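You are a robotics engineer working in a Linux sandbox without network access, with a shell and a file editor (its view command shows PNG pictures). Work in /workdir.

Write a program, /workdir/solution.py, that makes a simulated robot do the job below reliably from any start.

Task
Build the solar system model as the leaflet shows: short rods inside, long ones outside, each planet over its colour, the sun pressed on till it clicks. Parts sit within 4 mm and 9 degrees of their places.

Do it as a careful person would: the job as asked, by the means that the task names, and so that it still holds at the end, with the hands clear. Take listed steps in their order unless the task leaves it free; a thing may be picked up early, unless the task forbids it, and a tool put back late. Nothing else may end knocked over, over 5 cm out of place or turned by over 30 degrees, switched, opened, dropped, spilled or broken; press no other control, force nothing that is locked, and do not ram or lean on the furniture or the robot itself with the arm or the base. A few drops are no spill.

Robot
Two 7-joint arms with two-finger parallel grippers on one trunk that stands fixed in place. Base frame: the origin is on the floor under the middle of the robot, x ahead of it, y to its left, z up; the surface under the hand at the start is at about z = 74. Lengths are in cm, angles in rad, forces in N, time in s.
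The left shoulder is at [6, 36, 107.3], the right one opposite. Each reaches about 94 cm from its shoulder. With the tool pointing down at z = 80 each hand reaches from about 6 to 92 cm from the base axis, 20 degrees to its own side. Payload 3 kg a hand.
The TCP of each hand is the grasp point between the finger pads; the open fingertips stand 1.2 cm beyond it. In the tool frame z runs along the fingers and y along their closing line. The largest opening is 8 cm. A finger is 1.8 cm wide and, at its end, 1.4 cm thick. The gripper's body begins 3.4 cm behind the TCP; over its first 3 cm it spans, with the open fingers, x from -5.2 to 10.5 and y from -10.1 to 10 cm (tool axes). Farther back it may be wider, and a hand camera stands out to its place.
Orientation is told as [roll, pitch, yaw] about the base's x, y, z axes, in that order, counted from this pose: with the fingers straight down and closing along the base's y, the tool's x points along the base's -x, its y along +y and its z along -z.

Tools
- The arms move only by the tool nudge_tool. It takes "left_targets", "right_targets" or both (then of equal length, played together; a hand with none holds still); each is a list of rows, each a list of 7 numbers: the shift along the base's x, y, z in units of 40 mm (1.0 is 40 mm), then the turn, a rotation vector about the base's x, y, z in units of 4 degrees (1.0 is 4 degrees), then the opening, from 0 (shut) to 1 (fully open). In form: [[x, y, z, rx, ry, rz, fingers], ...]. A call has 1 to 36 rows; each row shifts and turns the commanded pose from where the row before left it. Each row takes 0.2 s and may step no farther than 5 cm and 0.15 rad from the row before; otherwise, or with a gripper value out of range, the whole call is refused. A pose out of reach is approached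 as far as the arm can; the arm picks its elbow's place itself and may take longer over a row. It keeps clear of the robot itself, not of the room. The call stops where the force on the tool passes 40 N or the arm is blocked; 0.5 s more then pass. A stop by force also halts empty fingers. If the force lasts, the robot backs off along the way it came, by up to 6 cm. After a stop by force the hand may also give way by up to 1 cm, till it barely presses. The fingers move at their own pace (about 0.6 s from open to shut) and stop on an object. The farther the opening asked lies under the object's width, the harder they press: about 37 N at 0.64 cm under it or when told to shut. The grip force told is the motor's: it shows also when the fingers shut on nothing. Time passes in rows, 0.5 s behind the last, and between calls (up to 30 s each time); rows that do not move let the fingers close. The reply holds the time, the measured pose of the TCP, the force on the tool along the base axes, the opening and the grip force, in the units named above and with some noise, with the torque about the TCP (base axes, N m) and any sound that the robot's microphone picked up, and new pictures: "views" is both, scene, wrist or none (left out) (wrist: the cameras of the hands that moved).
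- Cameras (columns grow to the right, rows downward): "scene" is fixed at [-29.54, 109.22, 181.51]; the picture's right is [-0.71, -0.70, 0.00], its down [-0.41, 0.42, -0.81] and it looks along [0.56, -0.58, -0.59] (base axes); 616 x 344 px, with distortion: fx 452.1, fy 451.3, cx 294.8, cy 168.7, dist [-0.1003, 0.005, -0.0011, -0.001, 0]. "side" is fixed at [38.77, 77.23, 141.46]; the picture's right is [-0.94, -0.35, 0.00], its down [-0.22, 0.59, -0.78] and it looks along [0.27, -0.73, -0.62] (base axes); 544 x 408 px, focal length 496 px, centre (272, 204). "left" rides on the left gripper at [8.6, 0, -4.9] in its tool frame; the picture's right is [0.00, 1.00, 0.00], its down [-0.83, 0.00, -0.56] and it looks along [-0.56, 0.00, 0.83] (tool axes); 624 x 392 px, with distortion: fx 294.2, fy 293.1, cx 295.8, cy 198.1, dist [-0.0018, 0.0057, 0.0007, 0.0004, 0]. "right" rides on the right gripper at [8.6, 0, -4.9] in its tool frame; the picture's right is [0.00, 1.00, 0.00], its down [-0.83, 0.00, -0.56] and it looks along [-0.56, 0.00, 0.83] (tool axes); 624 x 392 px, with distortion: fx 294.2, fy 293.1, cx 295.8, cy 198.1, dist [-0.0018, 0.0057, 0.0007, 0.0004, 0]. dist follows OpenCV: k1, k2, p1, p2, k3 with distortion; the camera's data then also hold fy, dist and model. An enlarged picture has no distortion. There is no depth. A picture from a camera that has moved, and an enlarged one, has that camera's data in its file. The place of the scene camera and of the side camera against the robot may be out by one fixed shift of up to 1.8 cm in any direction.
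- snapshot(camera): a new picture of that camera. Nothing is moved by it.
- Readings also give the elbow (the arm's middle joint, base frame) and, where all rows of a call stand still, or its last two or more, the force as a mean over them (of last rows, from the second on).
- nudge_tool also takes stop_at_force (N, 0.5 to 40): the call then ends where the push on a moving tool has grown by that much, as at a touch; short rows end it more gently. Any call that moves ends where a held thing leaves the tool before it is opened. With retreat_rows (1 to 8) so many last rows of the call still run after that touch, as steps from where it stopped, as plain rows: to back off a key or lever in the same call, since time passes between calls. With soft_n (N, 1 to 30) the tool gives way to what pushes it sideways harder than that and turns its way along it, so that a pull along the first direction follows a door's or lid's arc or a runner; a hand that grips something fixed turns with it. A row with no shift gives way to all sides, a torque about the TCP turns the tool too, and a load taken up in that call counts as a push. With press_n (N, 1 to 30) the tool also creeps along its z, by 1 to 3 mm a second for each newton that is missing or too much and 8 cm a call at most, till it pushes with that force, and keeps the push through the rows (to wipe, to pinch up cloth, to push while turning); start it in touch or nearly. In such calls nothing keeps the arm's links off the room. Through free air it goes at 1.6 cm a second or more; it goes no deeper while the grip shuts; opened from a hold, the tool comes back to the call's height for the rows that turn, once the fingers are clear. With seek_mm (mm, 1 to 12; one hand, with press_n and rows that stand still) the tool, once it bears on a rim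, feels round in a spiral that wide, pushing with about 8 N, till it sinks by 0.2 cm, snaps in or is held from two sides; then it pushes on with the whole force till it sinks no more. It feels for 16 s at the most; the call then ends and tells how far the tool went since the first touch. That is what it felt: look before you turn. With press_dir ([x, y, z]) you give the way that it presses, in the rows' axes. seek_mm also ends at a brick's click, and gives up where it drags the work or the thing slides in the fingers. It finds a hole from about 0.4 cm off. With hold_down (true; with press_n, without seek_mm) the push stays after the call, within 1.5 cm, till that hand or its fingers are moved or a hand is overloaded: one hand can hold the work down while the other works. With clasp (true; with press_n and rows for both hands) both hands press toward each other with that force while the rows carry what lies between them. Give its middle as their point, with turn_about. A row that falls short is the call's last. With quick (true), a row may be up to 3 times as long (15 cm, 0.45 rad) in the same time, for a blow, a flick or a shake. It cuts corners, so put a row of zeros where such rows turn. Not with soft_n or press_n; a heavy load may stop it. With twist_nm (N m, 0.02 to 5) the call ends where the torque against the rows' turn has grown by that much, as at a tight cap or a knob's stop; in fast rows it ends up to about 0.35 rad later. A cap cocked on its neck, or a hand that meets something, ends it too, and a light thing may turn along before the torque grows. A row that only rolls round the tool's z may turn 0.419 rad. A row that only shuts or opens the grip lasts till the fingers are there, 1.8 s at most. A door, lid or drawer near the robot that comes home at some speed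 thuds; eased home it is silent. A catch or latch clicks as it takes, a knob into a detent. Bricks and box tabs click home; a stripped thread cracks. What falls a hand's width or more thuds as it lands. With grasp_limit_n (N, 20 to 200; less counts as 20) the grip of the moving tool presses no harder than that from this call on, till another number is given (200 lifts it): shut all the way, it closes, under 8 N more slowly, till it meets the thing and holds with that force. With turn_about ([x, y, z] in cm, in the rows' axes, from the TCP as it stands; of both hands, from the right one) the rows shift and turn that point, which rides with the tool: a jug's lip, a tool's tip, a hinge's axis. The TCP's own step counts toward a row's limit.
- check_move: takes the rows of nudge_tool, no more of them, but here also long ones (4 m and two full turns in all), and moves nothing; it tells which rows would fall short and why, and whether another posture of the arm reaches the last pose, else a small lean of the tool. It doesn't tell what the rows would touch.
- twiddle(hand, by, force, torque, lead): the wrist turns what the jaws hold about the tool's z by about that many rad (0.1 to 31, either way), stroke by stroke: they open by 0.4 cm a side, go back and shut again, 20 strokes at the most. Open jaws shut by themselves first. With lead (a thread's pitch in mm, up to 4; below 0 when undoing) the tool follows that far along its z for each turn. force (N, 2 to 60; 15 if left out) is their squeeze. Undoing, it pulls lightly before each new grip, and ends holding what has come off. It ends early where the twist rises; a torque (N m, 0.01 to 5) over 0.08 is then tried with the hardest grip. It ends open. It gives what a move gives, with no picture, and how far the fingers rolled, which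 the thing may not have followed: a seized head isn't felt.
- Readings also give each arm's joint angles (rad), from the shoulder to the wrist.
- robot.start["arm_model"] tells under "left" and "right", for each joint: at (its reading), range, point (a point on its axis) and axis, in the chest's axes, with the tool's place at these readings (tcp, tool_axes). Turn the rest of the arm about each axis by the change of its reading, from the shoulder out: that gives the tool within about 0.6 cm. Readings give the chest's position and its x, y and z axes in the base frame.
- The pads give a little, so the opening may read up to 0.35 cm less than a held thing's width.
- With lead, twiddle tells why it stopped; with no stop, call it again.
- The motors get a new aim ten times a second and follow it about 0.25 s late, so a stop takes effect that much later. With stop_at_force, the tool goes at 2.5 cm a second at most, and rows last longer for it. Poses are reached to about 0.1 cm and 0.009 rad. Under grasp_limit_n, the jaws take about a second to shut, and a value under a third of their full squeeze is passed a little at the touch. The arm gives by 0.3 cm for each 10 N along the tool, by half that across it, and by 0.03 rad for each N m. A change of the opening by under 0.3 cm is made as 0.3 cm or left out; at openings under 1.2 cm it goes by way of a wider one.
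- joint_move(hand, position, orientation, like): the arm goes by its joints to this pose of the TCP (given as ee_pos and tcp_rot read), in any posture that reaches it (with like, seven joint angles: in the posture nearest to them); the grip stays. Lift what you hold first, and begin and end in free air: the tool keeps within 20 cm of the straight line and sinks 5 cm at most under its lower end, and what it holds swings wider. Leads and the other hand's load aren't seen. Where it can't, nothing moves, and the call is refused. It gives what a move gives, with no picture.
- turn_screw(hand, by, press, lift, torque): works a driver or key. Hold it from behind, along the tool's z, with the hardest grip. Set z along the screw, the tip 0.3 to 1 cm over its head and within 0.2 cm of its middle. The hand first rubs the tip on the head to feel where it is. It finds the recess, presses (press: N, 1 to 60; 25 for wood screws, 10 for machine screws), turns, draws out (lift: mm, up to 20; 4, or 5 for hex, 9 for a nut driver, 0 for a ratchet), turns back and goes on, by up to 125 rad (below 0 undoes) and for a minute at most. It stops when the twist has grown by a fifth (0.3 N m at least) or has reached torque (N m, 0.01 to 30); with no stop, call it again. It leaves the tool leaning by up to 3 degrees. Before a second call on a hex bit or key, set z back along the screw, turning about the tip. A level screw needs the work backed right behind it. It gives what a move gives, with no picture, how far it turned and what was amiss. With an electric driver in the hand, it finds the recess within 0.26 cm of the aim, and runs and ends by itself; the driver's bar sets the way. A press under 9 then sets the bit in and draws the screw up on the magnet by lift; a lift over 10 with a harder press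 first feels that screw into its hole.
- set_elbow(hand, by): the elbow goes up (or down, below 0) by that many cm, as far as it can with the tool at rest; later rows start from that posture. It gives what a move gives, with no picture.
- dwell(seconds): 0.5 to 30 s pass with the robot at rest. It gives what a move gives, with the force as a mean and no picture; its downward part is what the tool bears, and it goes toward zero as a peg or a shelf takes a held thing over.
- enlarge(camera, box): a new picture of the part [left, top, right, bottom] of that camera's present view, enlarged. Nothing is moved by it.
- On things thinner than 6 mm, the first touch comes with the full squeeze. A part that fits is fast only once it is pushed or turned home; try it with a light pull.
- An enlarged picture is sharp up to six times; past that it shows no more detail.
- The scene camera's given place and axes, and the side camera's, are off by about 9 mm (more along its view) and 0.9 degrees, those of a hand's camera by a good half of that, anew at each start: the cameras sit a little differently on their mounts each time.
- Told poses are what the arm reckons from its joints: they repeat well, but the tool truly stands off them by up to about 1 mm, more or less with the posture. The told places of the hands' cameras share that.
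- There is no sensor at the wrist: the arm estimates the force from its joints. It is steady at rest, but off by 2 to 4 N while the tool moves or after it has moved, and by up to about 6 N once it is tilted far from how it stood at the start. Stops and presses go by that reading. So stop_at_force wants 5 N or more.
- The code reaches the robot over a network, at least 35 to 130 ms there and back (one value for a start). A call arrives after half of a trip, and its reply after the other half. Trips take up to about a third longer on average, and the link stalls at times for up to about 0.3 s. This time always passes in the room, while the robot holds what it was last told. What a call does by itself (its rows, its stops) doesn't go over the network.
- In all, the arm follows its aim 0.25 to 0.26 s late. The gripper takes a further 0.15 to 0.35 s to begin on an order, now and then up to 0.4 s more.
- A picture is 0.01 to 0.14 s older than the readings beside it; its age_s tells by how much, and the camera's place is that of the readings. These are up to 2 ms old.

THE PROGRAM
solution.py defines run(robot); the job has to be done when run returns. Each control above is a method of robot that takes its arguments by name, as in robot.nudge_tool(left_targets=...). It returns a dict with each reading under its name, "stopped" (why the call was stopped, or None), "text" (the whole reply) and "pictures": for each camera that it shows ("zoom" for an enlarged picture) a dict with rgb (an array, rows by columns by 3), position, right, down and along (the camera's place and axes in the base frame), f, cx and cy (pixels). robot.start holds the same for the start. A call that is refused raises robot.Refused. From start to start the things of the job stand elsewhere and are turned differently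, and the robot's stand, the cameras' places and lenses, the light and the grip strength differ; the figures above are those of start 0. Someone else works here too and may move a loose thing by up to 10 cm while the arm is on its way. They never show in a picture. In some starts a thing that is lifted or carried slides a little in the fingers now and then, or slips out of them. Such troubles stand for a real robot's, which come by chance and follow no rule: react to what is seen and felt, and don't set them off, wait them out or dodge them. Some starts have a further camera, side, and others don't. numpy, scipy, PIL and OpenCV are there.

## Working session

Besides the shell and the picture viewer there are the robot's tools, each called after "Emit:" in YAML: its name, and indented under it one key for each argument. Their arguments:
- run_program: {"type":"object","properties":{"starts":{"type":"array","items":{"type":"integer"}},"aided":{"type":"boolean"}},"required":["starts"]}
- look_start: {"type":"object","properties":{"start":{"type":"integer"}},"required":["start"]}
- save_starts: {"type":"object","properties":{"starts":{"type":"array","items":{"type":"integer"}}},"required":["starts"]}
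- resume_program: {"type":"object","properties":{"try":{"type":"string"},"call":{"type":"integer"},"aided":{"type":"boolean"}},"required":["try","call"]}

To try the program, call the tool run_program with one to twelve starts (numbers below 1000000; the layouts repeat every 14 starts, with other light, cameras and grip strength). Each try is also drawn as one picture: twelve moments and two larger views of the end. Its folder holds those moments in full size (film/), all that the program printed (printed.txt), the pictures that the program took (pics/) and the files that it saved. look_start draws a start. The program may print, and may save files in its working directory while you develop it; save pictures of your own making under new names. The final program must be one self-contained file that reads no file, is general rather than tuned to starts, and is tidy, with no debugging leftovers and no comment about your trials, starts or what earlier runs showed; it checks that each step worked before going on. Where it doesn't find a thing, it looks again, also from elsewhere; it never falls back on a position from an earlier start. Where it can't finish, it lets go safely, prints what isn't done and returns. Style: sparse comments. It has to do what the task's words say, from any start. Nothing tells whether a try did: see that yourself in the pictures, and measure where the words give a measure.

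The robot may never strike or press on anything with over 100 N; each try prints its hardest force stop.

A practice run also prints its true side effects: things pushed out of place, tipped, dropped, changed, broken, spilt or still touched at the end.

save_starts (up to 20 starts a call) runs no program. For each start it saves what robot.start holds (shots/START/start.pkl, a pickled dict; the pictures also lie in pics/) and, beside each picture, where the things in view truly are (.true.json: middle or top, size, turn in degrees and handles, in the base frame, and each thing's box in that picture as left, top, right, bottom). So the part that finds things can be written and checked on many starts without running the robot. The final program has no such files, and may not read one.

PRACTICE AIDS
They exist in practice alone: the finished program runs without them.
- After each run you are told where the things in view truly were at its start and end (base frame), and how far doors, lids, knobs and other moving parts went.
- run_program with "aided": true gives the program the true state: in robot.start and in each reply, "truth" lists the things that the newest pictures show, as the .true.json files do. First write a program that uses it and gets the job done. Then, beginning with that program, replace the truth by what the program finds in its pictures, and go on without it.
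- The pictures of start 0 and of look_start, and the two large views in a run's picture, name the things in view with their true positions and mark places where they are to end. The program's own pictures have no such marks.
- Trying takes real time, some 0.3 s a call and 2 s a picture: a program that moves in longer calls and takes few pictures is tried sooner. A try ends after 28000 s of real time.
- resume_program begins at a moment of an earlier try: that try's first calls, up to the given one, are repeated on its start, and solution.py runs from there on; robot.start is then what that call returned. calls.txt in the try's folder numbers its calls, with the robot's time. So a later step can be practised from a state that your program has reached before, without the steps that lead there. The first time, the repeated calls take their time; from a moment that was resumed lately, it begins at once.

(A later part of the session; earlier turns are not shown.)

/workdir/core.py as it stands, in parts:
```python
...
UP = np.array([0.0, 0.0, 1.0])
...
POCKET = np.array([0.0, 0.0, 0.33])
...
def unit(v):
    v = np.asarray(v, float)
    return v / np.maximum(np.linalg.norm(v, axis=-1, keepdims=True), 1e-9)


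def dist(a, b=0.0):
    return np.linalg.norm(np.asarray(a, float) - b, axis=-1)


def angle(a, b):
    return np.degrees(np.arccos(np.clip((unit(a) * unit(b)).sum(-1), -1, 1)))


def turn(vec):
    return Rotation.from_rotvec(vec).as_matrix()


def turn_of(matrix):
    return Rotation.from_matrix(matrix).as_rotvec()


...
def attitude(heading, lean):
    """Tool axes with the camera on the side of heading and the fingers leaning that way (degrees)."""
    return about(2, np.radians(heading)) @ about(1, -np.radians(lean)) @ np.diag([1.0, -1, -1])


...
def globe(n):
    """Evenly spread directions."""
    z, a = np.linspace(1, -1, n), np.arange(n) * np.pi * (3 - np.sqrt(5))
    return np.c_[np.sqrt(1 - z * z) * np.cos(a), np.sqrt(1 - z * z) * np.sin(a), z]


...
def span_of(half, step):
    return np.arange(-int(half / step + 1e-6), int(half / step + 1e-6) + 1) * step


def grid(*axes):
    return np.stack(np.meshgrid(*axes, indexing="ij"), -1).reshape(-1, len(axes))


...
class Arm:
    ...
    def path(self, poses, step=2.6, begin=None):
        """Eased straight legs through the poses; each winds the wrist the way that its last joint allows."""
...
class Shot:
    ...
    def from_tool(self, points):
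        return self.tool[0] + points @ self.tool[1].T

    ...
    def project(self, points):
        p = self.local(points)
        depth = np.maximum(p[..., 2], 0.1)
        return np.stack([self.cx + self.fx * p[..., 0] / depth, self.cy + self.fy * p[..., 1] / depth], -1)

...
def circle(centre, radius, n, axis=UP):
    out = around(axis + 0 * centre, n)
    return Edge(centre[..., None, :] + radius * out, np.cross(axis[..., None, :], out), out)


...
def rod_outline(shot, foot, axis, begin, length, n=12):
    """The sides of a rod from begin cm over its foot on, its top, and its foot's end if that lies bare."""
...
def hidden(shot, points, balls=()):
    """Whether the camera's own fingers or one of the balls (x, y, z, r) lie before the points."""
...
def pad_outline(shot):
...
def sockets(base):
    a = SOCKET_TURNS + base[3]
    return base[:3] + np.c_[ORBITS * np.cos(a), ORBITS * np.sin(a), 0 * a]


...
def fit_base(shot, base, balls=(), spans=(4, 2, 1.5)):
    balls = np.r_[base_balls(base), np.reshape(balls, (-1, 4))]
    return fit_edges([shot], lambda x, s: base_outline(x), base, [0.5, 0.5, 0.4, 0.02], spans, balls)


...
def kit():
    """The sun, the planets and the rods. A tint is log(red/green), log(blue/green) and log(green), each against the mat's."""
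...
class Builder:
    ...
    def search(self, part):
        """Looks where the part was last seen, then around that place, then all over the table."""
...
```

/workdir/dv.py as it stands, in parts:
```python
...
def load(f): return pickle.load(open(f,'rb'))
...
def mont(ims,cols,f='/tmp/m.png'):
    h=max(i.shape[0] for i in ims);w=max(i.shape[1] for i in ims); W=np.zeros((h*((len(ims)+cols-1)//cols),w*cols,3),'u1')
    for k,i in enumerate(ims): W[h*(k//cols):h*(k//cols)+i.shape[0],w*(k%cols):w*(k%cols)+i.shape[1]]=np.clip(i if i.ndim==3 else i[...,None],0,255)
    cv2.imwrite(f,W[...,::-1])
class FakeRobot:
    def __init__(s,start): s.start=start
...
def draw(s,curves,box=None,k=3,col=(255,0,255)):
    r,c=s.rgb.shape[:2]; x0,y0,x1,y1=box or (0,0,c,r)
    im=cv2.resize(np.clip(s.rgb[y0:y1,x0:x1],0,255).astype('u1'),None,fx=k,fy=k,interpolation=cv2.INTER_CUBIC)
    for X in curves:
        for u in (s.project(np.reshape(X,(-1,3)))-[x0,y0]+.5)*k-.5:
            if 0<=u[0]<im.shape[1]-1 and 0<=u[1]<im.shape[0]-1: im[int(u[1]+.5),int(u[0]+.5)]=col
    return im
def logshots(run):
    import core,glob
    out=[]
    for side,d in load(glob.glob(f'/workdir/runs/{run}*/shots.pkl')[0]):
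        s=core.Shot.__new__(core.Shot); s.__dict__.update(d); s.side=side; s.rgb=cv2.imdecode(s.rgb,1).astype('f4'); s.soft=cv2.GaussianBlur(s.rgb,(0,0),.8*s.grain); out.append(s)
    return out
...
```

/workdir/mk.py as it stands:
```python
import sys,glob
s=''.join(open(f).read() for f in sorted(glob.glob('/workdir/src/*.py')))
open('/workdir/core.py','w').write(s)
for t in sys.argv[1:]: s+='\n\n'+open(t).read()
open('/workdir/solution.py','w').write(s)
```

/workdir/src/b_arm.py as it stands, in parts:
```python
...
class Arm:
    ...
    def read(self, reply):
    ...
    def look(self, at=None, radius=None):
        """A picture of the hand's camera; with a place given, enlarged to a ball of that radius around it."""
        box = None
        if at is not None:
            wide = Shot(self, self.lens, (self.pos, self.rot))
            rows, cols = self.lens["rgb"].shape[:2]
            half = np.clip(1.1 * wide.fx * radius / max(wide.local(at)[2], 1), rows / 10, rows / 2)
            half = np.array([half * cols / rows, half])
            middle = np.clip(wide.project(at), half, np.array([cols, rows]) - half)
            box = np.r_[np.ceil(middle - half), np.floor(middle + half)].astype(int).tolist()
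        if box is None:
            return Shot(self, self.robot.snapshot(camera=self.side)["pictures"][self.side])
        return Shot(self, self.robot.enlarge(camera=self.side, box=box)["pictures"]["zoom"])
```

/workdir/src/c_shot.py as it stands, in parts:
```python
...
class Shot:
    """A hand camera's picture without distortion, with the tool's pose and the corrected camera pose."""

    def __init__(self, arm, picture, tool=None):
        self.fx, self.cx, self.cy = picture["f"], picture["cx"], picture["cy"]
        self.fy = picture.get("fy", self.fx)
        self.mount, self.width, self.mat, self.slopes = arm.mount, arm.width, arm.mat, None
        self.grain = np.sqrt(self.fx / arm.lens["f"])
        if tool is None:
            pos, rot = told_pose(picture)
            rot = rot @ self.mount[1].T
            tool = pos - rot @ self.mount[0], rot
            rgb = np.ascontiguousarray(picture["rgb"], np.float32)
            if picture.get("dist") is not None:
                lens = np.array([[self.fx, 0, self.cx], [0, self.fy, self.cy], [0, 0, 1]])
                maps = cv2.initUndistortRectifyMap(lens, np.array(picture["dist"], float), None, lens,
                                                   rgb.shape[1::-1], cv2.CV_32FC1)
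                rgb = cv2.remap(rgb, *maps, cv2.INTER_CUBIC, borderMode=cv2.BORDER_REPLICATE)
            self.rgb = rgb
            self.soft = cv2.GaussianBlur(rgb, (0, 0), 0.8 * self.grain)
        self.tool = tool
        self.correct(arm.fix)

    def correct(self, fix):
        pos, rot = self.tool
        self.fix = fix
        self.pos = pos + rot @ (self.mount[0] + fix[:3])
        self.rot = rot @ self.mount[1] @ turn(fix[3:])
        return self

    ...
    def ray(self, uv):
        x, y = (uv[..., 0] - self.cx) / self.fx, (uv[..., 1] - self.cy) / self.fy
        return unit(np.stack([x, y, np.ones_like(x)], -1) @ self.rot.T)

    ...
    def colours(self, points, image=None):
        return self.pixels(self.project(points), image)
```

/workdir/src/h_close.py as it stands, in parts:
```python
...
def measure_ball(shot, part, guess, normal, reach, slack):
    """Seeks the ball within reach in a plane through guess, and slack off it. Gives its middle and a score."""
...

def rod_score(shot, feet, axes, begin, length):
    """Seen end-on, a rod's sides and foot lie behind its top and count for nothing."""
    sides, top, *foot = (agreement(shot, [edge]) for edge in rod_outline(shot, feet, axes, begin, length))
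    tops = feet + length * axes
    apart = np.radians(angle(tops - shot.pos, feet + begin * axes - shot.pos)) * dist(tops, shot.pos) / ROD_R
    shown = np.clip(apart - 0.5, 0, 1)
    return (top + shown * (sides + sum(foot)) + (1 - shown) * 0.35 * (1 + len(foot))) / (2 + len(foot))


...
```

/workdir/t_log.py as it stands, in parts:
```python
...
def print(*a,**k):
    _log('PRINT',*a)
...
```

```bash
cd /workdir; python3 lg.py 021 | head -120
```

```text
== 021_start0
#50 SURVEY [78.52,6.02,76.35,0.0] ['[0.06,-0.19,0.02]','[-0.06,0.19,-0.02]'] 8 []
#77 call right [78.28,6.17,84.82] [-0.6,-1.1,19.6] 5.58 heard: snap
#85 measure_rod [-0.17,-0.04,-0.01] tilt 0.0 0.55
#108 measure_rod [-0.08,0.25,-0.01] tilt 0.0 0.51
#116 TRUTH a short rod [73.3,-1.1,82.5] [-9.91,-2.72,3.33] tilt 0 believed 0
#121 call left [73.28,-1.24,82.96] [0.0,-0.2,-0.8] 0.69 stopped in row 8 (left hand): s
#124 call left [73.35,-1.22,83.03] [0.5,0.4,0.5] 0.69 stopped in row 8 (left hand): s
#127 call left [73.14,-1.11,82.75] [-0.6,-0.6,0.5] 0.69 stopped in row 9 (left hand): s
#131 call left [73.12,-1.25,82.91] [0.5,0.1,1.7] 0.69 stopped in row 8 (left hand): s
#136 call left [73.28,-1.48,83.02] [0.2,0.0,-0.4] 0.69 stopped in row 8 (left hand): s
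#141 call left [73.49,-1.29,83.01] [-0.9,-0.2,1.4] 0.69 stopped in row 8 (left hand): s
#144 call left [73.36,-1.01,82.99] [-1.3,-0.5,1.7] 0.69 stopped in row 8 (left hand): s
#156 measure_rod [-0.38,0.07,-0.03] tilt 0.0 0.71
#164 TRUTH a short rod [77.9,13.5,82.4] [-5.31,11.88,3.23] tilt 0 believed 0
#183 TRUTH a short rod held [-0.03,-0.27,0.08] tilt 1 believed 0
#188 call left [73.31,5.76,83.09] [-0.1,-0.3,0.9] 0.7 stopped in row 8 (left hand): s
#191 call left [73.42,5.89,82.98] [-0.1,0.0,0.4] 0.7 stopped in row 8 (left hand): s
#234 TRUTH Venus held [-0.14,-0.13,0.37] tilt 2 believed 0
#234 measure_ball Venus [0.08,0.02,0.2] 0.16
#234 PRINT Venus does not show in the fingers; trying again
#238 TRUTH Venus held [-0.15,-0.13,0.36] tilt 2 believed 0
#238 measure_ball Venus [0.07,0.03,0.2] 0.16
#238 PRINT Venus does not show in the fingers; trying again
#242 TRUTH Venus held [-0.14,-0.13,0.36] tilt 2 believed 0
#242 measure_ball Venus [0.07,0.02,0.21] 0.15
#242 PRINT Venus does not show in the fingers; trying again
#246 TRUTH Venus held [-0.15,-0.13,0.36] tilt 2 believed 0
#246 measure_ball Venus [0.07,0.03,0.2] 0.15
#246 PRINT Venus does not show in the fingers; trying again
#250 TRUTH Venus held [-0.15,-0.13,0.36] tilt 2 believed 0
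#250 measure_ball Venus [0.07,0.01,0.2] 0.14
#250 PRINT Venus does not show in the fingers; trying again
#254 TRUTH Venus held [-0.15,-0.13,0.36] tilt 2 believed 0
#254 measure_ball Venus [0.07,0.02,0.21] 0.16
#254 PRINT Venus does not show in the fingers; trying again
== 021_start1
#52 SURVEY [78.56,5.87,76.35,-0.0] ['[-0.07,-0.09,0.06]','[0.07,0.09,-0.06]'] 8 []
#73 call right [78.45,5.99,86.42] [-1.3,-0.2,-1.8] 5.56 stopped in row 9 (right hand): 
#76 call right [78.68,6.06,86.7] [-1.1,0.4,-1.4] 5.56 stopped in row 9 (right hand): 
#80 call right [78.47,6.01,86.5] [-2.4,-0.6,-0.9] 5.56 stopped in row 8 (right hand): 
#91 call right [78.37,5.98,84.71] [0.3,0.3,19.8] 5.56 heard: snap
#132 TRUTH a short rod [73.2,-1.0,82.4] [-10.04,-2.64,3.27] tilt 0 believed 0
#138 call left [73.05,-1.52,83.16] [1.2,-0.2,1.7] 0.7 stopped in row 7 (left hand): s
#143 call left [73.2,-1.45,83.16] [1.6,-1.1,0.0] 0.7 stopped in row 7 (left hand): s
#148 call left [73.07,-1.28,82.95] [1.0,-0.6,0.4] 0.7 stopped in row 8 (left hand): s
#153 call left [73.02,-1.38,83.0] [0.7,0.8,1.4] 0.7 stopped in row 8 (left hand): s
#158 call left [73.15,-1.61,83.14] [1.5,-0.6,1.2] 0.7 stopped in row 7 (left hand): s
#161 call left [73.31,-1.43,83.14] [0.3,0.0,2.2] 0.7 stopped in row 7 (left hand): s
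#164 call left [73.15,-1.24,83.01] [0.2,-0.9,0.4] 0.7 stopped in row 9 (left hand): s
#183 TRUTH a short rod [77.8,13.6,82.5] [-5.44,11.96,3.37] tilt 0 believed 0
#210 call left [73.27,5.77,83.13] [0.7,-0.1,2.6] 0.7 stopped in row 7 (left hand): s
#215 call left [73.39,5.74,83.13] [0.8,-0.6,1.9] 0.7 stopped in row 7 (left hand): s
#223 measure_rod [0.02,-0.03,0.0] tilt 0.0 0.47
#233 TRUTH Mercury [72.2,39.5,76.2] [-0.04,-0.17,0.7] tilt 22 believed 0
#237 TRUTH Mercury held [0.02,-0.07,0.68] tilt 22 believed 0
#237 measure_ball Mercury [-0.09,-0.0,0.45] 0.81
#238 TRUTH Mercury held [0.1,-0.07,0.23] tilt 22 believed 0
#244 TRUTH Mercury [73.2,5.5,82.4] [-0.06,-0.23,0.22] tilt 23 believed 0
#246 measure_ball Mercury [-0.47,-0.47,0.14] 0.65
#246 PRINT    seated Mercury [-0.47 -0.47  0.14] 0.0
#262 measure_ball Venus [-0.0,-0.01,0.01] 0.00
#262 PRINT Venus does not show in the fingers; trying again
#266 measure_ball Venus [-0.37,-0.26,-0.68] 0.00
#266 PRINT Venus does not show in the fingers; trying again
#270 measure_ball Venus [-0.23,0.19,0.07] 0.00
#270 PRINT Venus does not show in the fingers; trying again
#274 measure_ball Venus [-0.26,-0.12,-0.58] 0.00
#274 PRINT Venus does not show in the fingers; trying again
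#278 measure_ball Venus [0.02,0.01,0.02] 0.00
#278 PRINT Venus does not show in the fingers; trying again
#282 measure_ball Venus [-0.07,0.11,-0.4] 0.00
#282 PRINT Venus does not show in the fingers; trying again
== 021_start7
#51 SURVEY [78.53,1.1,76.31,-0.0] ['[0.01,0.08,0.04]','[-0.01,-0.08,-0.04]'] 10 ['Mars']
#52 TRUTH Mars [58.3,34.9,75.1] [1.0,1.0,1.0] tilt 180 believed None
#89 call right [78.3,1.04,84.73] [-2.6,-0.6,21.5] 5.5 heard: snap
#109 call right [83.25,-3.38,82.74] [0.8,0.9,1.2] 0.7 stopped in row 10 (right hand): the force on the tool changed by as much as was 
#112 call right [83.36,-3.4,82.82] [0.6,0.4,1.7] 0.7 stopped in row 9 (right hand): 
#115 call right [83.26,-3.28,82.8] [-0.1,0.5,2.3] 0.7 stopped in row 8 (right hand): 
#137 TRUTH a short rod [73.0,-5.8,82.5] [-10.27,-2.65,3.43] tilt 1 believed 0
#164 call left [77.94,8.86,82.8] [1.1,-0.1,2.2] 0.68 stopped in row 9 (left hand): s
#168 call left [78.08,8.82,82.92] [1.2,0.7,1.8] 0.7 stopped in row 8 (left hand): s
#186 TRUTH a short rod [73.2,1.1,82.5] [0.01,6.97,3.47] tilt 1 believed 0
#193 measure_rod [0.02,-0.01,0.0] tilt 0.0 0.54
#203 TRUTH Mercury [76.1,34.7,75.9] [-0.02,0.08,0.44] tilt 13 believed 0
#207 TRUTH Mercury held [0.04,0.12,0.45] tilt 13 believed 0
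#215 measure_ball Mercury [0.01,0.01,-0.01] 0.49
#215 PRINT Mercury is not where it was; trying again
#216 TRUTH Mercury [73.3,1.0,81.6] [1.0,1.0,1.0] tilt 0 believed None
#224 measure_ball Mercury [-0.59,-0.24,0.0] 0.14
#224 PRINT Mercury is not where it was; trying again
#233 measure_ball Mercury [0.2,-0.7,-0.0] 0.02
#233 PRINT Mercury is not where it was; trying again
#242 measure_ball Mercury [-0.18,-1.05,-0.0] 0.04
#242 PRINT Mercury is not where it was; trying again
#251 measure_ball Mercury [-0.28,-0.41,-0.0] 0.10
#251 PRINT Mercury is not where it was; trying again
#260 measure_ball Mercury [-0.18,-0.62,-0.0] 0.06
#260 PRINT Mercury is not where it was; trying again
```

```bash
cd /workdir && python3 lg.py 021_start0 106-121; python3 lg.py 021_start0 145-150;  python3 lg.py 021_start1 226-236; cat > /tmp/a.py <<'E'
import sys; sys.path.insert(0,'/workdir')
from dv import *; import core; from core import *
for run,by in (('021_start0',6),('021_start1',6),('021_start7',1)):
  S=logshots(run); print(run,{s.side:s.fix.round(3) for s in S[10:]})
  for s in S[10:]:
    if s.grain<1.01:
        b,sh=fit_base(s,np.array([78.5,by,76.4,0]),(),(7,3.5,2,1.5))
        R=s.tool[1]; y=R[:,1]
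        if sh>.4: print(s.n,s.side,f'{np.degrees(np.arctan2(y[0],-y[1])):.0f}/{np.degrees(np.arctan2(R[2,0],-R[2,2])):.0f}',s.tool[0].round(1),b-[78.5,by,76.4,0],round(sh,2))
E
python3 /tmp/a.py
```

```text
== 021_start0
#108 measure_rod [-0.08,0.25,-0.01] tilt 0.0 0.51
#114 took 0.69 [-0.98,0.01,2.12] [0.5,-0.01,-0.87]
#116 TRUTH a short rod [73.3,-1.1,82.5] [-9.91,-2.72,3.33] tilt 0 believed 0
#117 TRUTH a short rod held [0.04,-0.18,0.1] tilt 0 believed 0
#117 held [-0.98,0.01,2.12] [0.5,-0.01,-0.87]
#118 TRUTH a short rod held [0.04,-0.18,0.1] tilt 0 believed 0
#118 fit_base [78.69,5.94,76.31,0.0] 0.82
#118 sight [0.1,0.12,-0.06]
#121 call left [73.28,-1.24,82.96] [0.0,-0.2,-0.8] 0.69 stopped in row 8 (left hand): s
== 021_start0
#148 call left [73.04,-1.06,81.6] [0.1,-2.5,1.0] 0.69 
== 021_start1
#226 measure_ball Mercury [0.08,-0.01,-0.01] 0.91
#227 PLAN Mercury [72.24,39.66,75.35] tilt 0 left rod 0 [73.36,5.88,81.85] 0/20 0/20 early 0.15 cost 7.7
#230 measure_ball Mercury [-0.01,0.0,-0.02] 0.91
#233 TRUTH Mercury [72.2,39.5,76.2] [-0.04,-0.17,0.7] tilt 22 believed 0
#234 took 2.06 [-0.16,0.0,0.75] [0.34,0.0,-0.94]
021_start0 {'right': array([-0.535,  0.034,  0.563, -0.001, -0.006,  0.009]), 'left': array([-0.44 ,  0.117, -0.466,  0.003, -0.004, -0.007])}
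67 right -7/25 [78.3  6.2 88.6] [-0.035  0.17  -0.051  0.001] 0.62
95 right 75/45 [83.1  1.7 84.7] [-0.037  0.194 -0.03   0.   ] 0.6
118 left 52/30 [73.3 -1.5 84.8] [ 0.19  -0.058 -0.088  0.001] 0.74
166 left -105/30 [77.8 13.5 84.8] [-0.088 -0.039 -0.022  0.001] 0.63
184 left -0/20 [73.2  5.5 84.8] [ 0.103 -0.167 -0.081 -0.   ] 0.57
213 left 0/20 [73.2  5.5 85.2] [ 0.131 -0.144 -0.074  0.001] 0.57
021_start1 {'right': array([-0.031,  0.304,  0.66 , -0.003,  0.009, -0.   ]), 'left': array([ 0.188,  0.278, -0.025, -0.002, -0.005,  0.   ])}
69 right -7/25 [78.5  6.  88.5] [ 0.114 -0.035 -0.11  -0.002] 0.65
111 right 75/45 [83.3  1.4 84.6] [ 0.076  0.032 -0.08  -0.002] 0.6
134 left 52/30 [73.  -1.5 84.8] [ 0.009 -0.27  -0.079  0.001] 0.68
185 left -90/30 [77.6 13.5 84.8] [-0.072 -0.144  0.011  0.002] 0.57
206 left -0/20 [73.   5.6 84.7] [-0.054 -0.253 -0.024  0.001] 0.57
238 left 0/20 [73.   5.6 85.2] [-0.065 -0.252 -0.01   0.001] 0.57
241 left 0/20 [73.1  5.6 84.8] [-0.044 -0.263 -0.018  0.001] 0.56
021_start7 {'right': array([ 0.02 , -0.135,  0.23 , -0.001,  0.006,  0.004]), 'left': array([-0.153, -0.224, -0.028,  0.004, -0.004, -0.003])}
54 left -15/34 [60.3  2.5 97. ] [ 0.053  0.151 -0.061 -0.003] 0.77
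58 left -90/34 [64.6 30.7 97. ] [ 0.021  0.096 -0.111 -0.004] 0.79
80 right 22/25 [78.6  1.1 88.5] [ 0.011  0.043 -0.135 -0.002] 0.63
107 right 83/35 [83.1 -3.3 84.6] [ 0.051  0.12  -0.145 -0.002] 0.61
139 left 15/25 [73.  -5.6 84.8] [ 0.021  0.18  -0.109 -0.002] 0.6
162 left -90/30 [78.   9.  84.8] [ 0.071  0.14  -0.086 -0.003] 0.66
188 left 0/20 [73.1  1.3 84.8] [ 0.     0.195 -0.091 -0.003] 0.55
208 left 0/15 [73.3  1.4 85.1] [ 0.     0.183 -0.086 -0.002] 0.55
218 left -15/34 [69.1  2.5 97. ] [ 0.079  0.194 -0.05  -0.002] 0.73
221 left -30/34 [60.5  3.6 97. ] [ 0.065  0.162 -0.047 -0.003] 0.7
227 left -15/34 [71.1  2.4 97.1] [ 0.077  0.203 -0.07  -0.003] 0.74
230 left -30/34 [62.6  3.3 97.1] [ 0.065  0.148 -0.067 -0.003] 0.68
236 left -15/34 [70.7  2.3 97. ] [ 0.092  0.213 -0.048 -0.003] 0.76
239 left -30/34 [62.2  3.4 97.1] [ 0.082  0.165 -0.048 -0.003] 0.68
245 left -15/34 [70.9  2.5 97.1] [ 0.073  0.197 -0.048 -0.003] 0.74
248 left -30/34 [62.4  3.6 97. ] [ 0.078  0.157 -0.048 -0.003] 0.69
254 left -15/34 [70.9  2.3 97. ] [ 0.088  0.202 -0.071 -0.003] 0.73
257 left -30/34 [62.5  3.4 97.1] [ 0.102  0.161 -0.075 -0.003] 0.67
```

```bash
cd /workdir && cat > /tmp/a.py <<'E'
import sys; sys.path.insert(0,'/workdir')
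from dv import *; import core; from core import *
ims=[]
for run,n,lean in (('021_start0',117,30),('021_start0',183,20),('021_start1',133,30),('021_start1',205,20)):
    S=logshots(run); s=[s for s in S if s.n==n][0]; w=[s for s in S if s.n==n+1][0]
    ax=UP@attitude(0,lean); hold=POCKET-2.05*ax
    b,sh=fit_base(w,np.array([78.5,6,76.4,0]),(),(7,3.5,2,1.5))
    for t in (s,w):
        mid,axis=t.from_tool(hold),t.tool[1]@ax
        cur=[e.points for e in rod_outline(t,mid-2.75*axis,axis,0,5.5,16)]+[pad_outline(t).points]+[circle(k+1.5*UP,r,24).points for k in sockets(b) for r in(.78,.43)]
        u=t.project(mid).astype(int); h=int(45*t.fx/w.fx)
        im=draw(t,cur,(u[0]-h,max(u[1]-int(1.6*h),0),u[0]+h,min(u[1]+h,t.rgb.shape[0])),k=4 if t is w else 2,col=(0,255,0)); ims.append(im)
    print(s.fx,s.fy,s.cx,s.cy,s.rgb.shape,w.fx,w.fy,w.cx,w.cy,s.tool[0],w.tool[0],s.pos-w.pos,turn_of(s.rot@w.rot.T))
mont(ims,4)
E
python3 /tmp/a.py
```

```text
547.9 547.9 310.8 28.3 (388, 624, 3) 294.2 293.1 295.8 198.1 [73.309 -1.451 84.78 ] [73.299 -1.451 84.78 ] [ 0.01  0.   -0.  ] [-0. -0. -0.]
542.7 542.7 310.8 44.7 (388, 624, 3) 294.2 293.1 295.8 198.1 [73.203  5.54  84.816] [73.202  5.54  84.816] [-0. -0. -0.] [ 0. -0.  0.]
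550.6 550.6 317.3 24.7 (388, 624, 3) 294.2 293.1 295.8 198.1 [73.039 -1.464 84.788] [73.049 -1.474 84.788] [-0.01  0.01 -0.  ] [0. 0. 0.]
545.3 545.3 316.4 28.2 (388, 624, 3) 294.2 293.1 295.8 198.1 [73.034  5.644 84.747] [73.034  5.645 84.747] [0. 0. 0.] [-0.  0.  0.]
```

View /tmp/m.png

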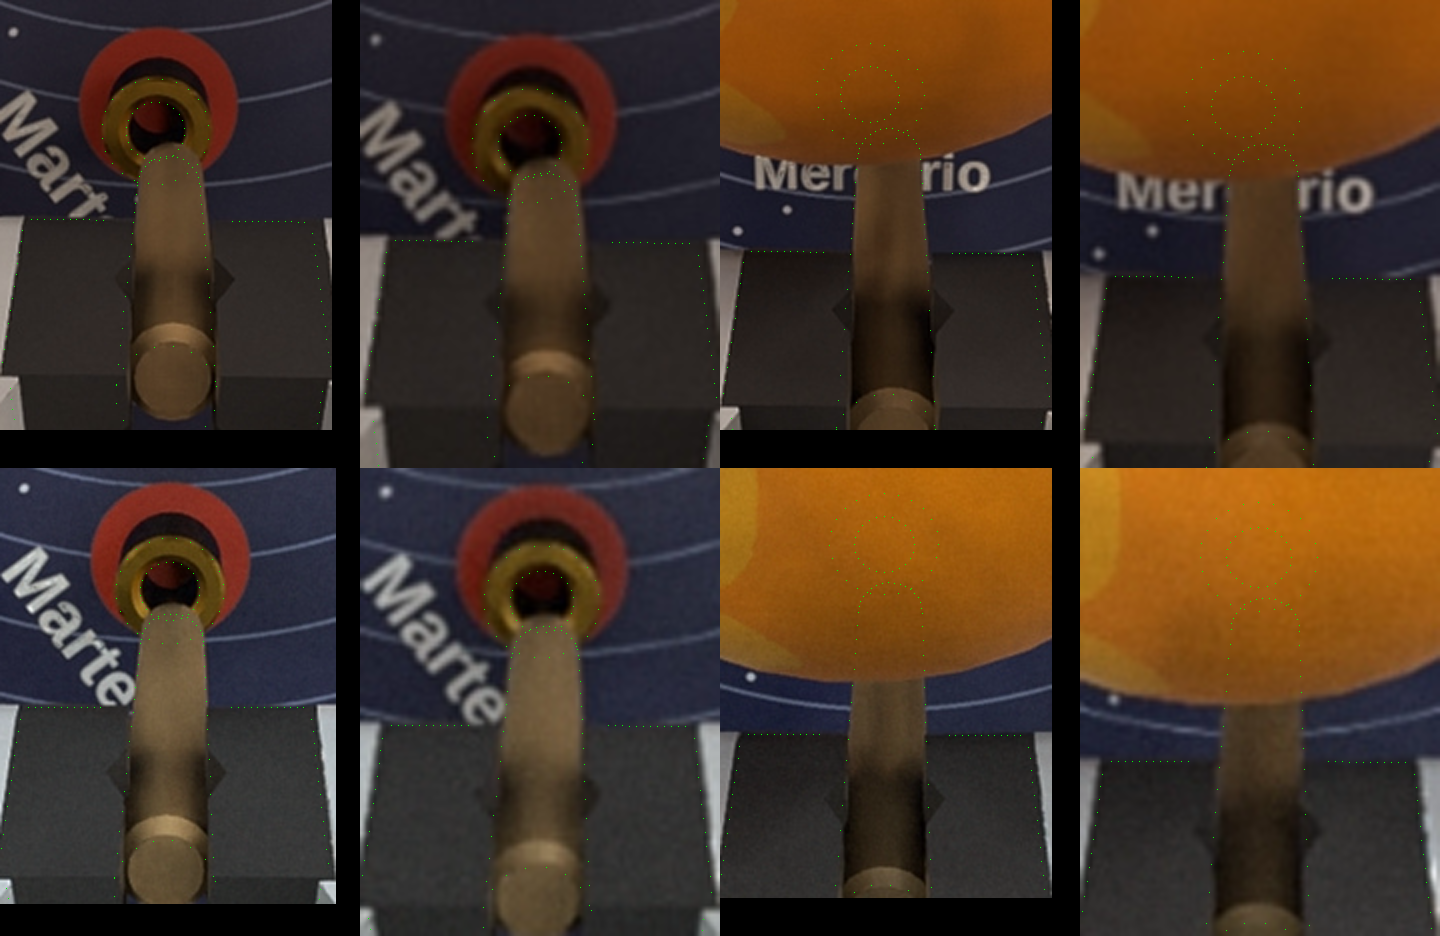

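```bash
cd /workdir && cat > /tmp/a.py <<'E'
import sys; sys.path.insert(0,'/workdir')
from dv import *; import core; from core import *
for n in (0,1,7,10):
    d=load(f'/workdir/shots/{n}/start.pkl')
    for h in ('left','right'):
        a=Arm(FakeRobot(d),h); print(n,h,a.mount[0],turn_of(a.mount[1]),d['pictures'][h]['position'],d[h+'_ee_pos'],d['arm_model'][h]['tcp'],d['chest position'])
E
python3 /tmp/a.py; ls runs/021_start0/pics | head -5; grep -n "tool frame" -r start0/pics/*.json | head; cat start0/pics/000_left.json
```

```text
0 left [ 8.61  -0.103 -4.84 ] [-0.466 -0.469  1.518] [ 48.72  24.61 114.12] [57.33, 24.73, 109.28] [57.32, 24.71, 1.96] [0.01, -0.02, 107.3]
0 right [ 8.59   0.034 -4.907] [-0.465 -0.468  1.519] [ 48.62 -25.   109.22] [57.22, -25.0, 104.33] [57.2, -25.02, -2.97] [0.01, -0.02, 107.3]
1 left [ 8.62  -0.12  -4.867] [-0.468 -0.468  1.519] [ 52.89  25.17 103.69] [61.52, 25.28, 98.84] [61.54, 25.27, -8.46] [0.0, 0.01, 107.3]
1 right [ 8.57  0.   -4.92] [-0.467 -0.469  1.52 ] [ 47.63 -14.55 104.13] [56.2, -14.55, 99.21] [56.19, -14.55, -8.08] [0.0, 0.01, 107.3]
7 left [ 8.6    0.097 -4.88 ] [-0.469 -0.47   1.521] [ 42.47  25.95 103.71] [51.07, 25.87, 98.83] [51.1, 25.84, -8.47] [0.0, -0.0, 107.29]
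7 right [ 8.63  -0.043 -4.89 ] [-0.468 -0.469  1.52 ] [ 48.19 -25.9  112.53] [56.82, -25.84, 107.64] [56.81, -25.88, 0.33] [0.0, -0.0, 107.29]
10 left [ 8.53  -0.043 -4.9  ] [-0.466 -0.468  1.52 ] [ 24.42  68.14 104.1 ] [32.95, 68.19, 99.2] [32.95, 68.17, -8.09] [0.01, 0.01, 107.3]
10 right [ 8.6   0.04 -4.9 ] [-0.466 -0.469  1.519] [ 54.49 -18.39 112.84] [63.09, -18.43, 107.94] [63.1, -18.42, 0.64] [0.01, 0.01, 107.3]
000_left.json
000_left.png
000_right.json
000_right.png
000_scene.json
{"position": [48.72, 24.61, 114.12], "right": [-0.003, 1.0, -0.002], "down": [0.8272, 0.0037, 0.5619], "along": [0.5619, 0.0001, -0.8272], "f": 294.2, "cx": 295.8, "cy": 198.1, "fy": 293.1, "dist": [-0.0018, 0.0057, 0.0007, 0.0004, 0], "model": "radial", "age_s": 0.109}
```

```bash
cd /workdir
cat > /tmp/a.py <<'E'
import sys; sys.path.insert(0,'/workdir')
from dv import *; import core; from core import *
ims=[]
for run,ns in (('021_start0',(226,234)),('021_start1',(237,262)),('021_start7',(207,215))):
    S=logshots(run); print([s.n for s in S[-14:]])
    for n in ns:
        s=min(S,key=lambda s:abs(s.n-n)); ims.append(cv2.resize(s.rgb,None,fx=.7,fy=.7,interpolation=cv2.INTER_AREA))
mont(ims,3)
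E
python3 /tmp/a.py; python3 lg.py 021_start0 220-233;  python3 lg.py 021_start1 247-261
```

```text
[198, 201, 205, 212, 213, 220, 223, 227, 234, 238, 242, 246, 250, 254]
[230, 237, 238, 240, 241, 246, 249, 253, 262, 266, 270, 274, 278, 282]
[221, 224, 227, 230, 233, 236, 239, 242, 245, 248, 251, 254, 257, 260]
== 021_start0
#220 measure_ball Mercury [-0.1,-0.0,-0.11] 0.74
#220 PRINT    seated Mercury [-0.1  -0.   -0.11] 0.0
#223 measure_ball Venus [-0.1,0.01,-0.01] 0.96
#224 PLAN Venus [72.83,25.43,75.8] tilt 0 left rod 1 [83.25,1.7,81.85] 150/-15 150/-15 early 1.10 cost 23.2
#227 measure_ball Venus [0.08,0.29,-0.08] 0.84
#231 took 2.72 [-0.06,0.0,0.34] [-0.26,-0.0,-0.96]
== 021_start1
#249 measure_ball Venus [-0.02,-0.03,-0.01] 0.96
#250 PLAN Venus [86.34,33.24,75.8] tilt 0 left rod 1 [83.28,1.55,81.85] 158/-15 150/-15 early 1.10 cost 24.5
#253 measure_ball Venus [0.2,0.17,0.06] 0.88
#259 took 2.66 [-0.04,0.0,0.29] [-0.26,0.0,-0.97]
```

View /tmp/m.png

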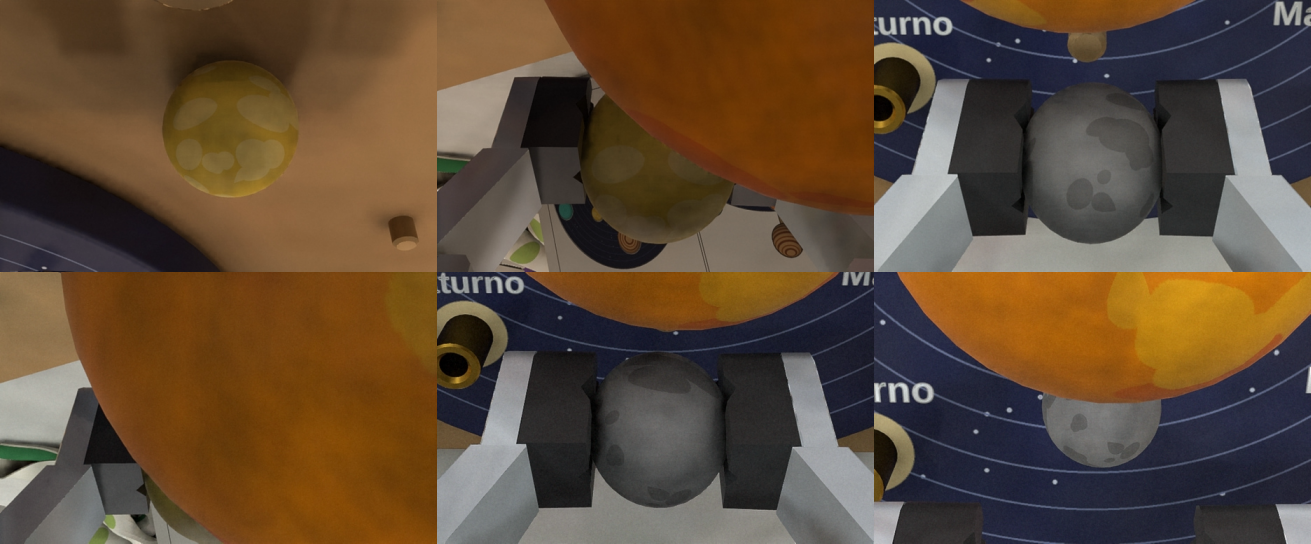

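```bash
cd /workdir && python3 - <<'E'
p='src/h_close.py'; s=open(p).read()
def rep(a,b,new):
    global s
    i=s.index(a); j=s.index(b,i); s=s[:i]+new+s[j:]
s=s.replace('def rod_score(','''def markings(shot, part, centre):
    """The picture of a ball without its shading, and where that holds."""
    rows, cols = shot.rgb.shape[:2]
    rays = shot.ray(grid(np.arange(rows), np.arange(cols))[:, ::-1].astype(float))
    face = (dist(np.cross(rays, centre - shot.pos)) < 0.9 * part.radius).reshape(rows, cols, 1).astype(np.float32)
    size = shot.fx * part.radius / dist(centre, shot.pos)
    logs = np.log(np.maximum(shot.soft, 0) + 20) * face
    fine, coarse = (cv2.GaussianBlur(logs, (0, 0), size * k) / (cv2.GaussianBlur(face, (0, 0), size * k)[..., None] + 1e-4)
                    for k in (0.025, 0.08))
    return np.tanh((fine - coarse) / 0.03) * face


def skin_of(shot, part, centre):
    """Directions from the ball's middle, and its markings there."""
    ways = globe(2000)
    points = centre + part.radius * ways
    ways = ways[((ways * unit(shot.pos - points)).sum(-1) > 0.55) & ~hidden(shot, points)]
    return ways, shot.colours(centre + part.radius * ways, markings(shot, part, centre))


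def roll_of(shot, part, centre, ways, marks):
    """The turn that lays a remembered skin on the ball as it shows now, and how well it then fits."""
    image, best = markings(shot, part, centre), np.eye(3)
    for half, step in ((0.55, 0.061), (0.06, 0.015)):
        vectors = grid(*[span_of(half, step)] * 3)
        vectors = vectors[dist(vectors) < 1.1 * half]
        turns = turn(vectors) @ best
        turned = ways @ turns.transpose(0, 2, 1)
        points = centre + part.radius * turned
        seen = ((turned * unit(shot.pos - points)).sum(-1) > 0.48)[..., None]
        now = shot.colours(points, image) * seen
        score = (now * marks).sum((1, 2)) / np.sqrt(((now ** 2).sum((1, 2)) + 5) * ((seen * marks ** 2).sum((1, 2)) + 5))
        best = turns[(score - 0.1 * dist(vectors)).argmax()]
    return best, score.max()


def rod_score(''')
open(p,'w').write(s)
p='src/c_shot.py'; s=open(p).read()
rep('    def __init__(self, arm, picture','    def correct','''    def __init__(self, arm, picture, lens_only=False):
        self.fx, self.cx, self.cy = picture["f"], picture["cx"], picture["cy"]
        self.fy = picture.get("fy", self.fx)
        self.tool, self.mount, self.width, self.mat, self.slopes = (arm.pos, arm.rot), arm.mount, arm.width, arm.mat, None
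        self.grain = np.sqrt(self.fx / arm.lens["f"])
        self.correct(arm.fix)
        if not lens_only:
            self.rgb = np.ascontiguousarray(picture["rgb"], np.float32)
            if picture.get("dist") is not None:
                lens = np.array([[self.fx, 0, self.cx], [0, self.fy, self.cy], [0, 0, 1]])
                maps = cv2.initUndistortRectifyMap(lens, np.array(picture["dist"], float), None, lens,
                                                   self.rgb.shape[1::-1], cv2.CV_32FC1)
                self.rgb = cv2.remap(self.rgb, *maps, cv2.INTER_CUBIC, borderMode=cv2.BORDER_REPLICATE)
            self.soft = cv2.GaussianBlur(self.rgb, (0, 0), 0.8 * self.grain)

''')
open(p,'w').write(s)
p='src/b_arm.py'; s=open(p).read()
s=s.replace("Shot(self, self.lens, (self.pos, self.rot))","Shot(self, self.lens, True)")
open(p,'w').write(s)
E
python3 mk.py; cat > /tmp/a.py <<'E'
import sys,time,re; sys.path.insert(0,'/workdir')
from dv import *; import core; from core import *
K={p.name:p for p in kit()}; ims=[]
for run in ('020_start0','021_start0','021_start1','021_start7'):
    S={s.n:s for s in logshots(run)}; L=open(f'/workdir/runs/{run}/log.txt').read().split('\n'); pre=None
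    for l in L:
        m=re.search(r'#(\d+)\] PLAN (the sun|[A-Z]\w+) \[(.*?)\]',l)
        if m: part=K[m[2]]; guess=np.array(eval(m[3])); pre=None; first=True
        m=re.search(r'#(\d+)\] +measure_ball',l)
        if m and 'part' in dir() and pre is None:
            s=S[int(m[1])]; c,sc=measure_ball(s,part,guess,UP,1.1,.15); ways,marks=skin_of(s,part,c); pre=(ways@s.tool[1],marks,UP@s.tool[1]); im0=markings(s,part,c); s0=s
        m=re.search(r'#(\d+)\] +held (\[.*?\])',l)
        if m and pre is not None and part is not None and first:
            s=S[int(m[1])]; c=s.from_tool(np.array(eval(m[2]))); c,sc=measure_ball(s,part,c,unit(c-s.pos),.9,.3)
            if sc<.5: continue
            t=time.time(); R,score=roll_of(s,part,c,pre[0]@s.tool[1].T,pre[1]); ax=s.tool[1]@pre[2]
            print(run,m[1],part.name,np.degrees(turn_of(R))@s.tool[1],'tilt',round(angle(R@ax,ax),1),round(score,2),round(time.time()-t,1)); first=False
            ims+=[cv2.resize(128+100*i,None,fx=.4,fy=.4,interpolation=cv2.INTER_AREA) for i in (im0,markings(s,part,c))]
mont(ims,6)
E
python3 /tmp/a.py; grep -h "TRUTH.*held" runs/021*/log.txt | grep -v rod | awk '{print $2,$4,$5,$(NF-3),$(NF-2)}' | uniq -f1 | tr '\n' ';'
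```

```text
020_start0 70 the sun [-0.037  0.112 -1.918] tilt 0.8 0.25 0.3
020_start0 79 the sun [ 0.623 -2.546  0.272] tilt 2.6 0.79 0.2
021_start0 66 the sun [-2.008 -0.631  0.015] tilt 1.9 0.3 0.3
021_start0 212 Mercury [-0.868  0.845  2.494] tilt 0.9 0.59 0.2
021_start1 68 the sun [ 3.311 -1.198 -1.278] tilt 2.7 0.29 0.2
021_start1 237 Mercury [22.132 -0.756  8.221] tilt 23.6 0.64 0.2
021_start7 79 the sun [-0.298  0.794 -0.138] tilt 0.9 0.27 0.2
021_start7 207 Mercury [-13.664  -1.608   3.384] tilt 12.4 0.56 0.2
#212] Mercury held tilt 0;#234] Venus held tilt 2;#68] the sun tilt 1;#237] Mercury held tilt 22;#262] Venus held tilt 1;#207] Mercury held tilt 13;
```

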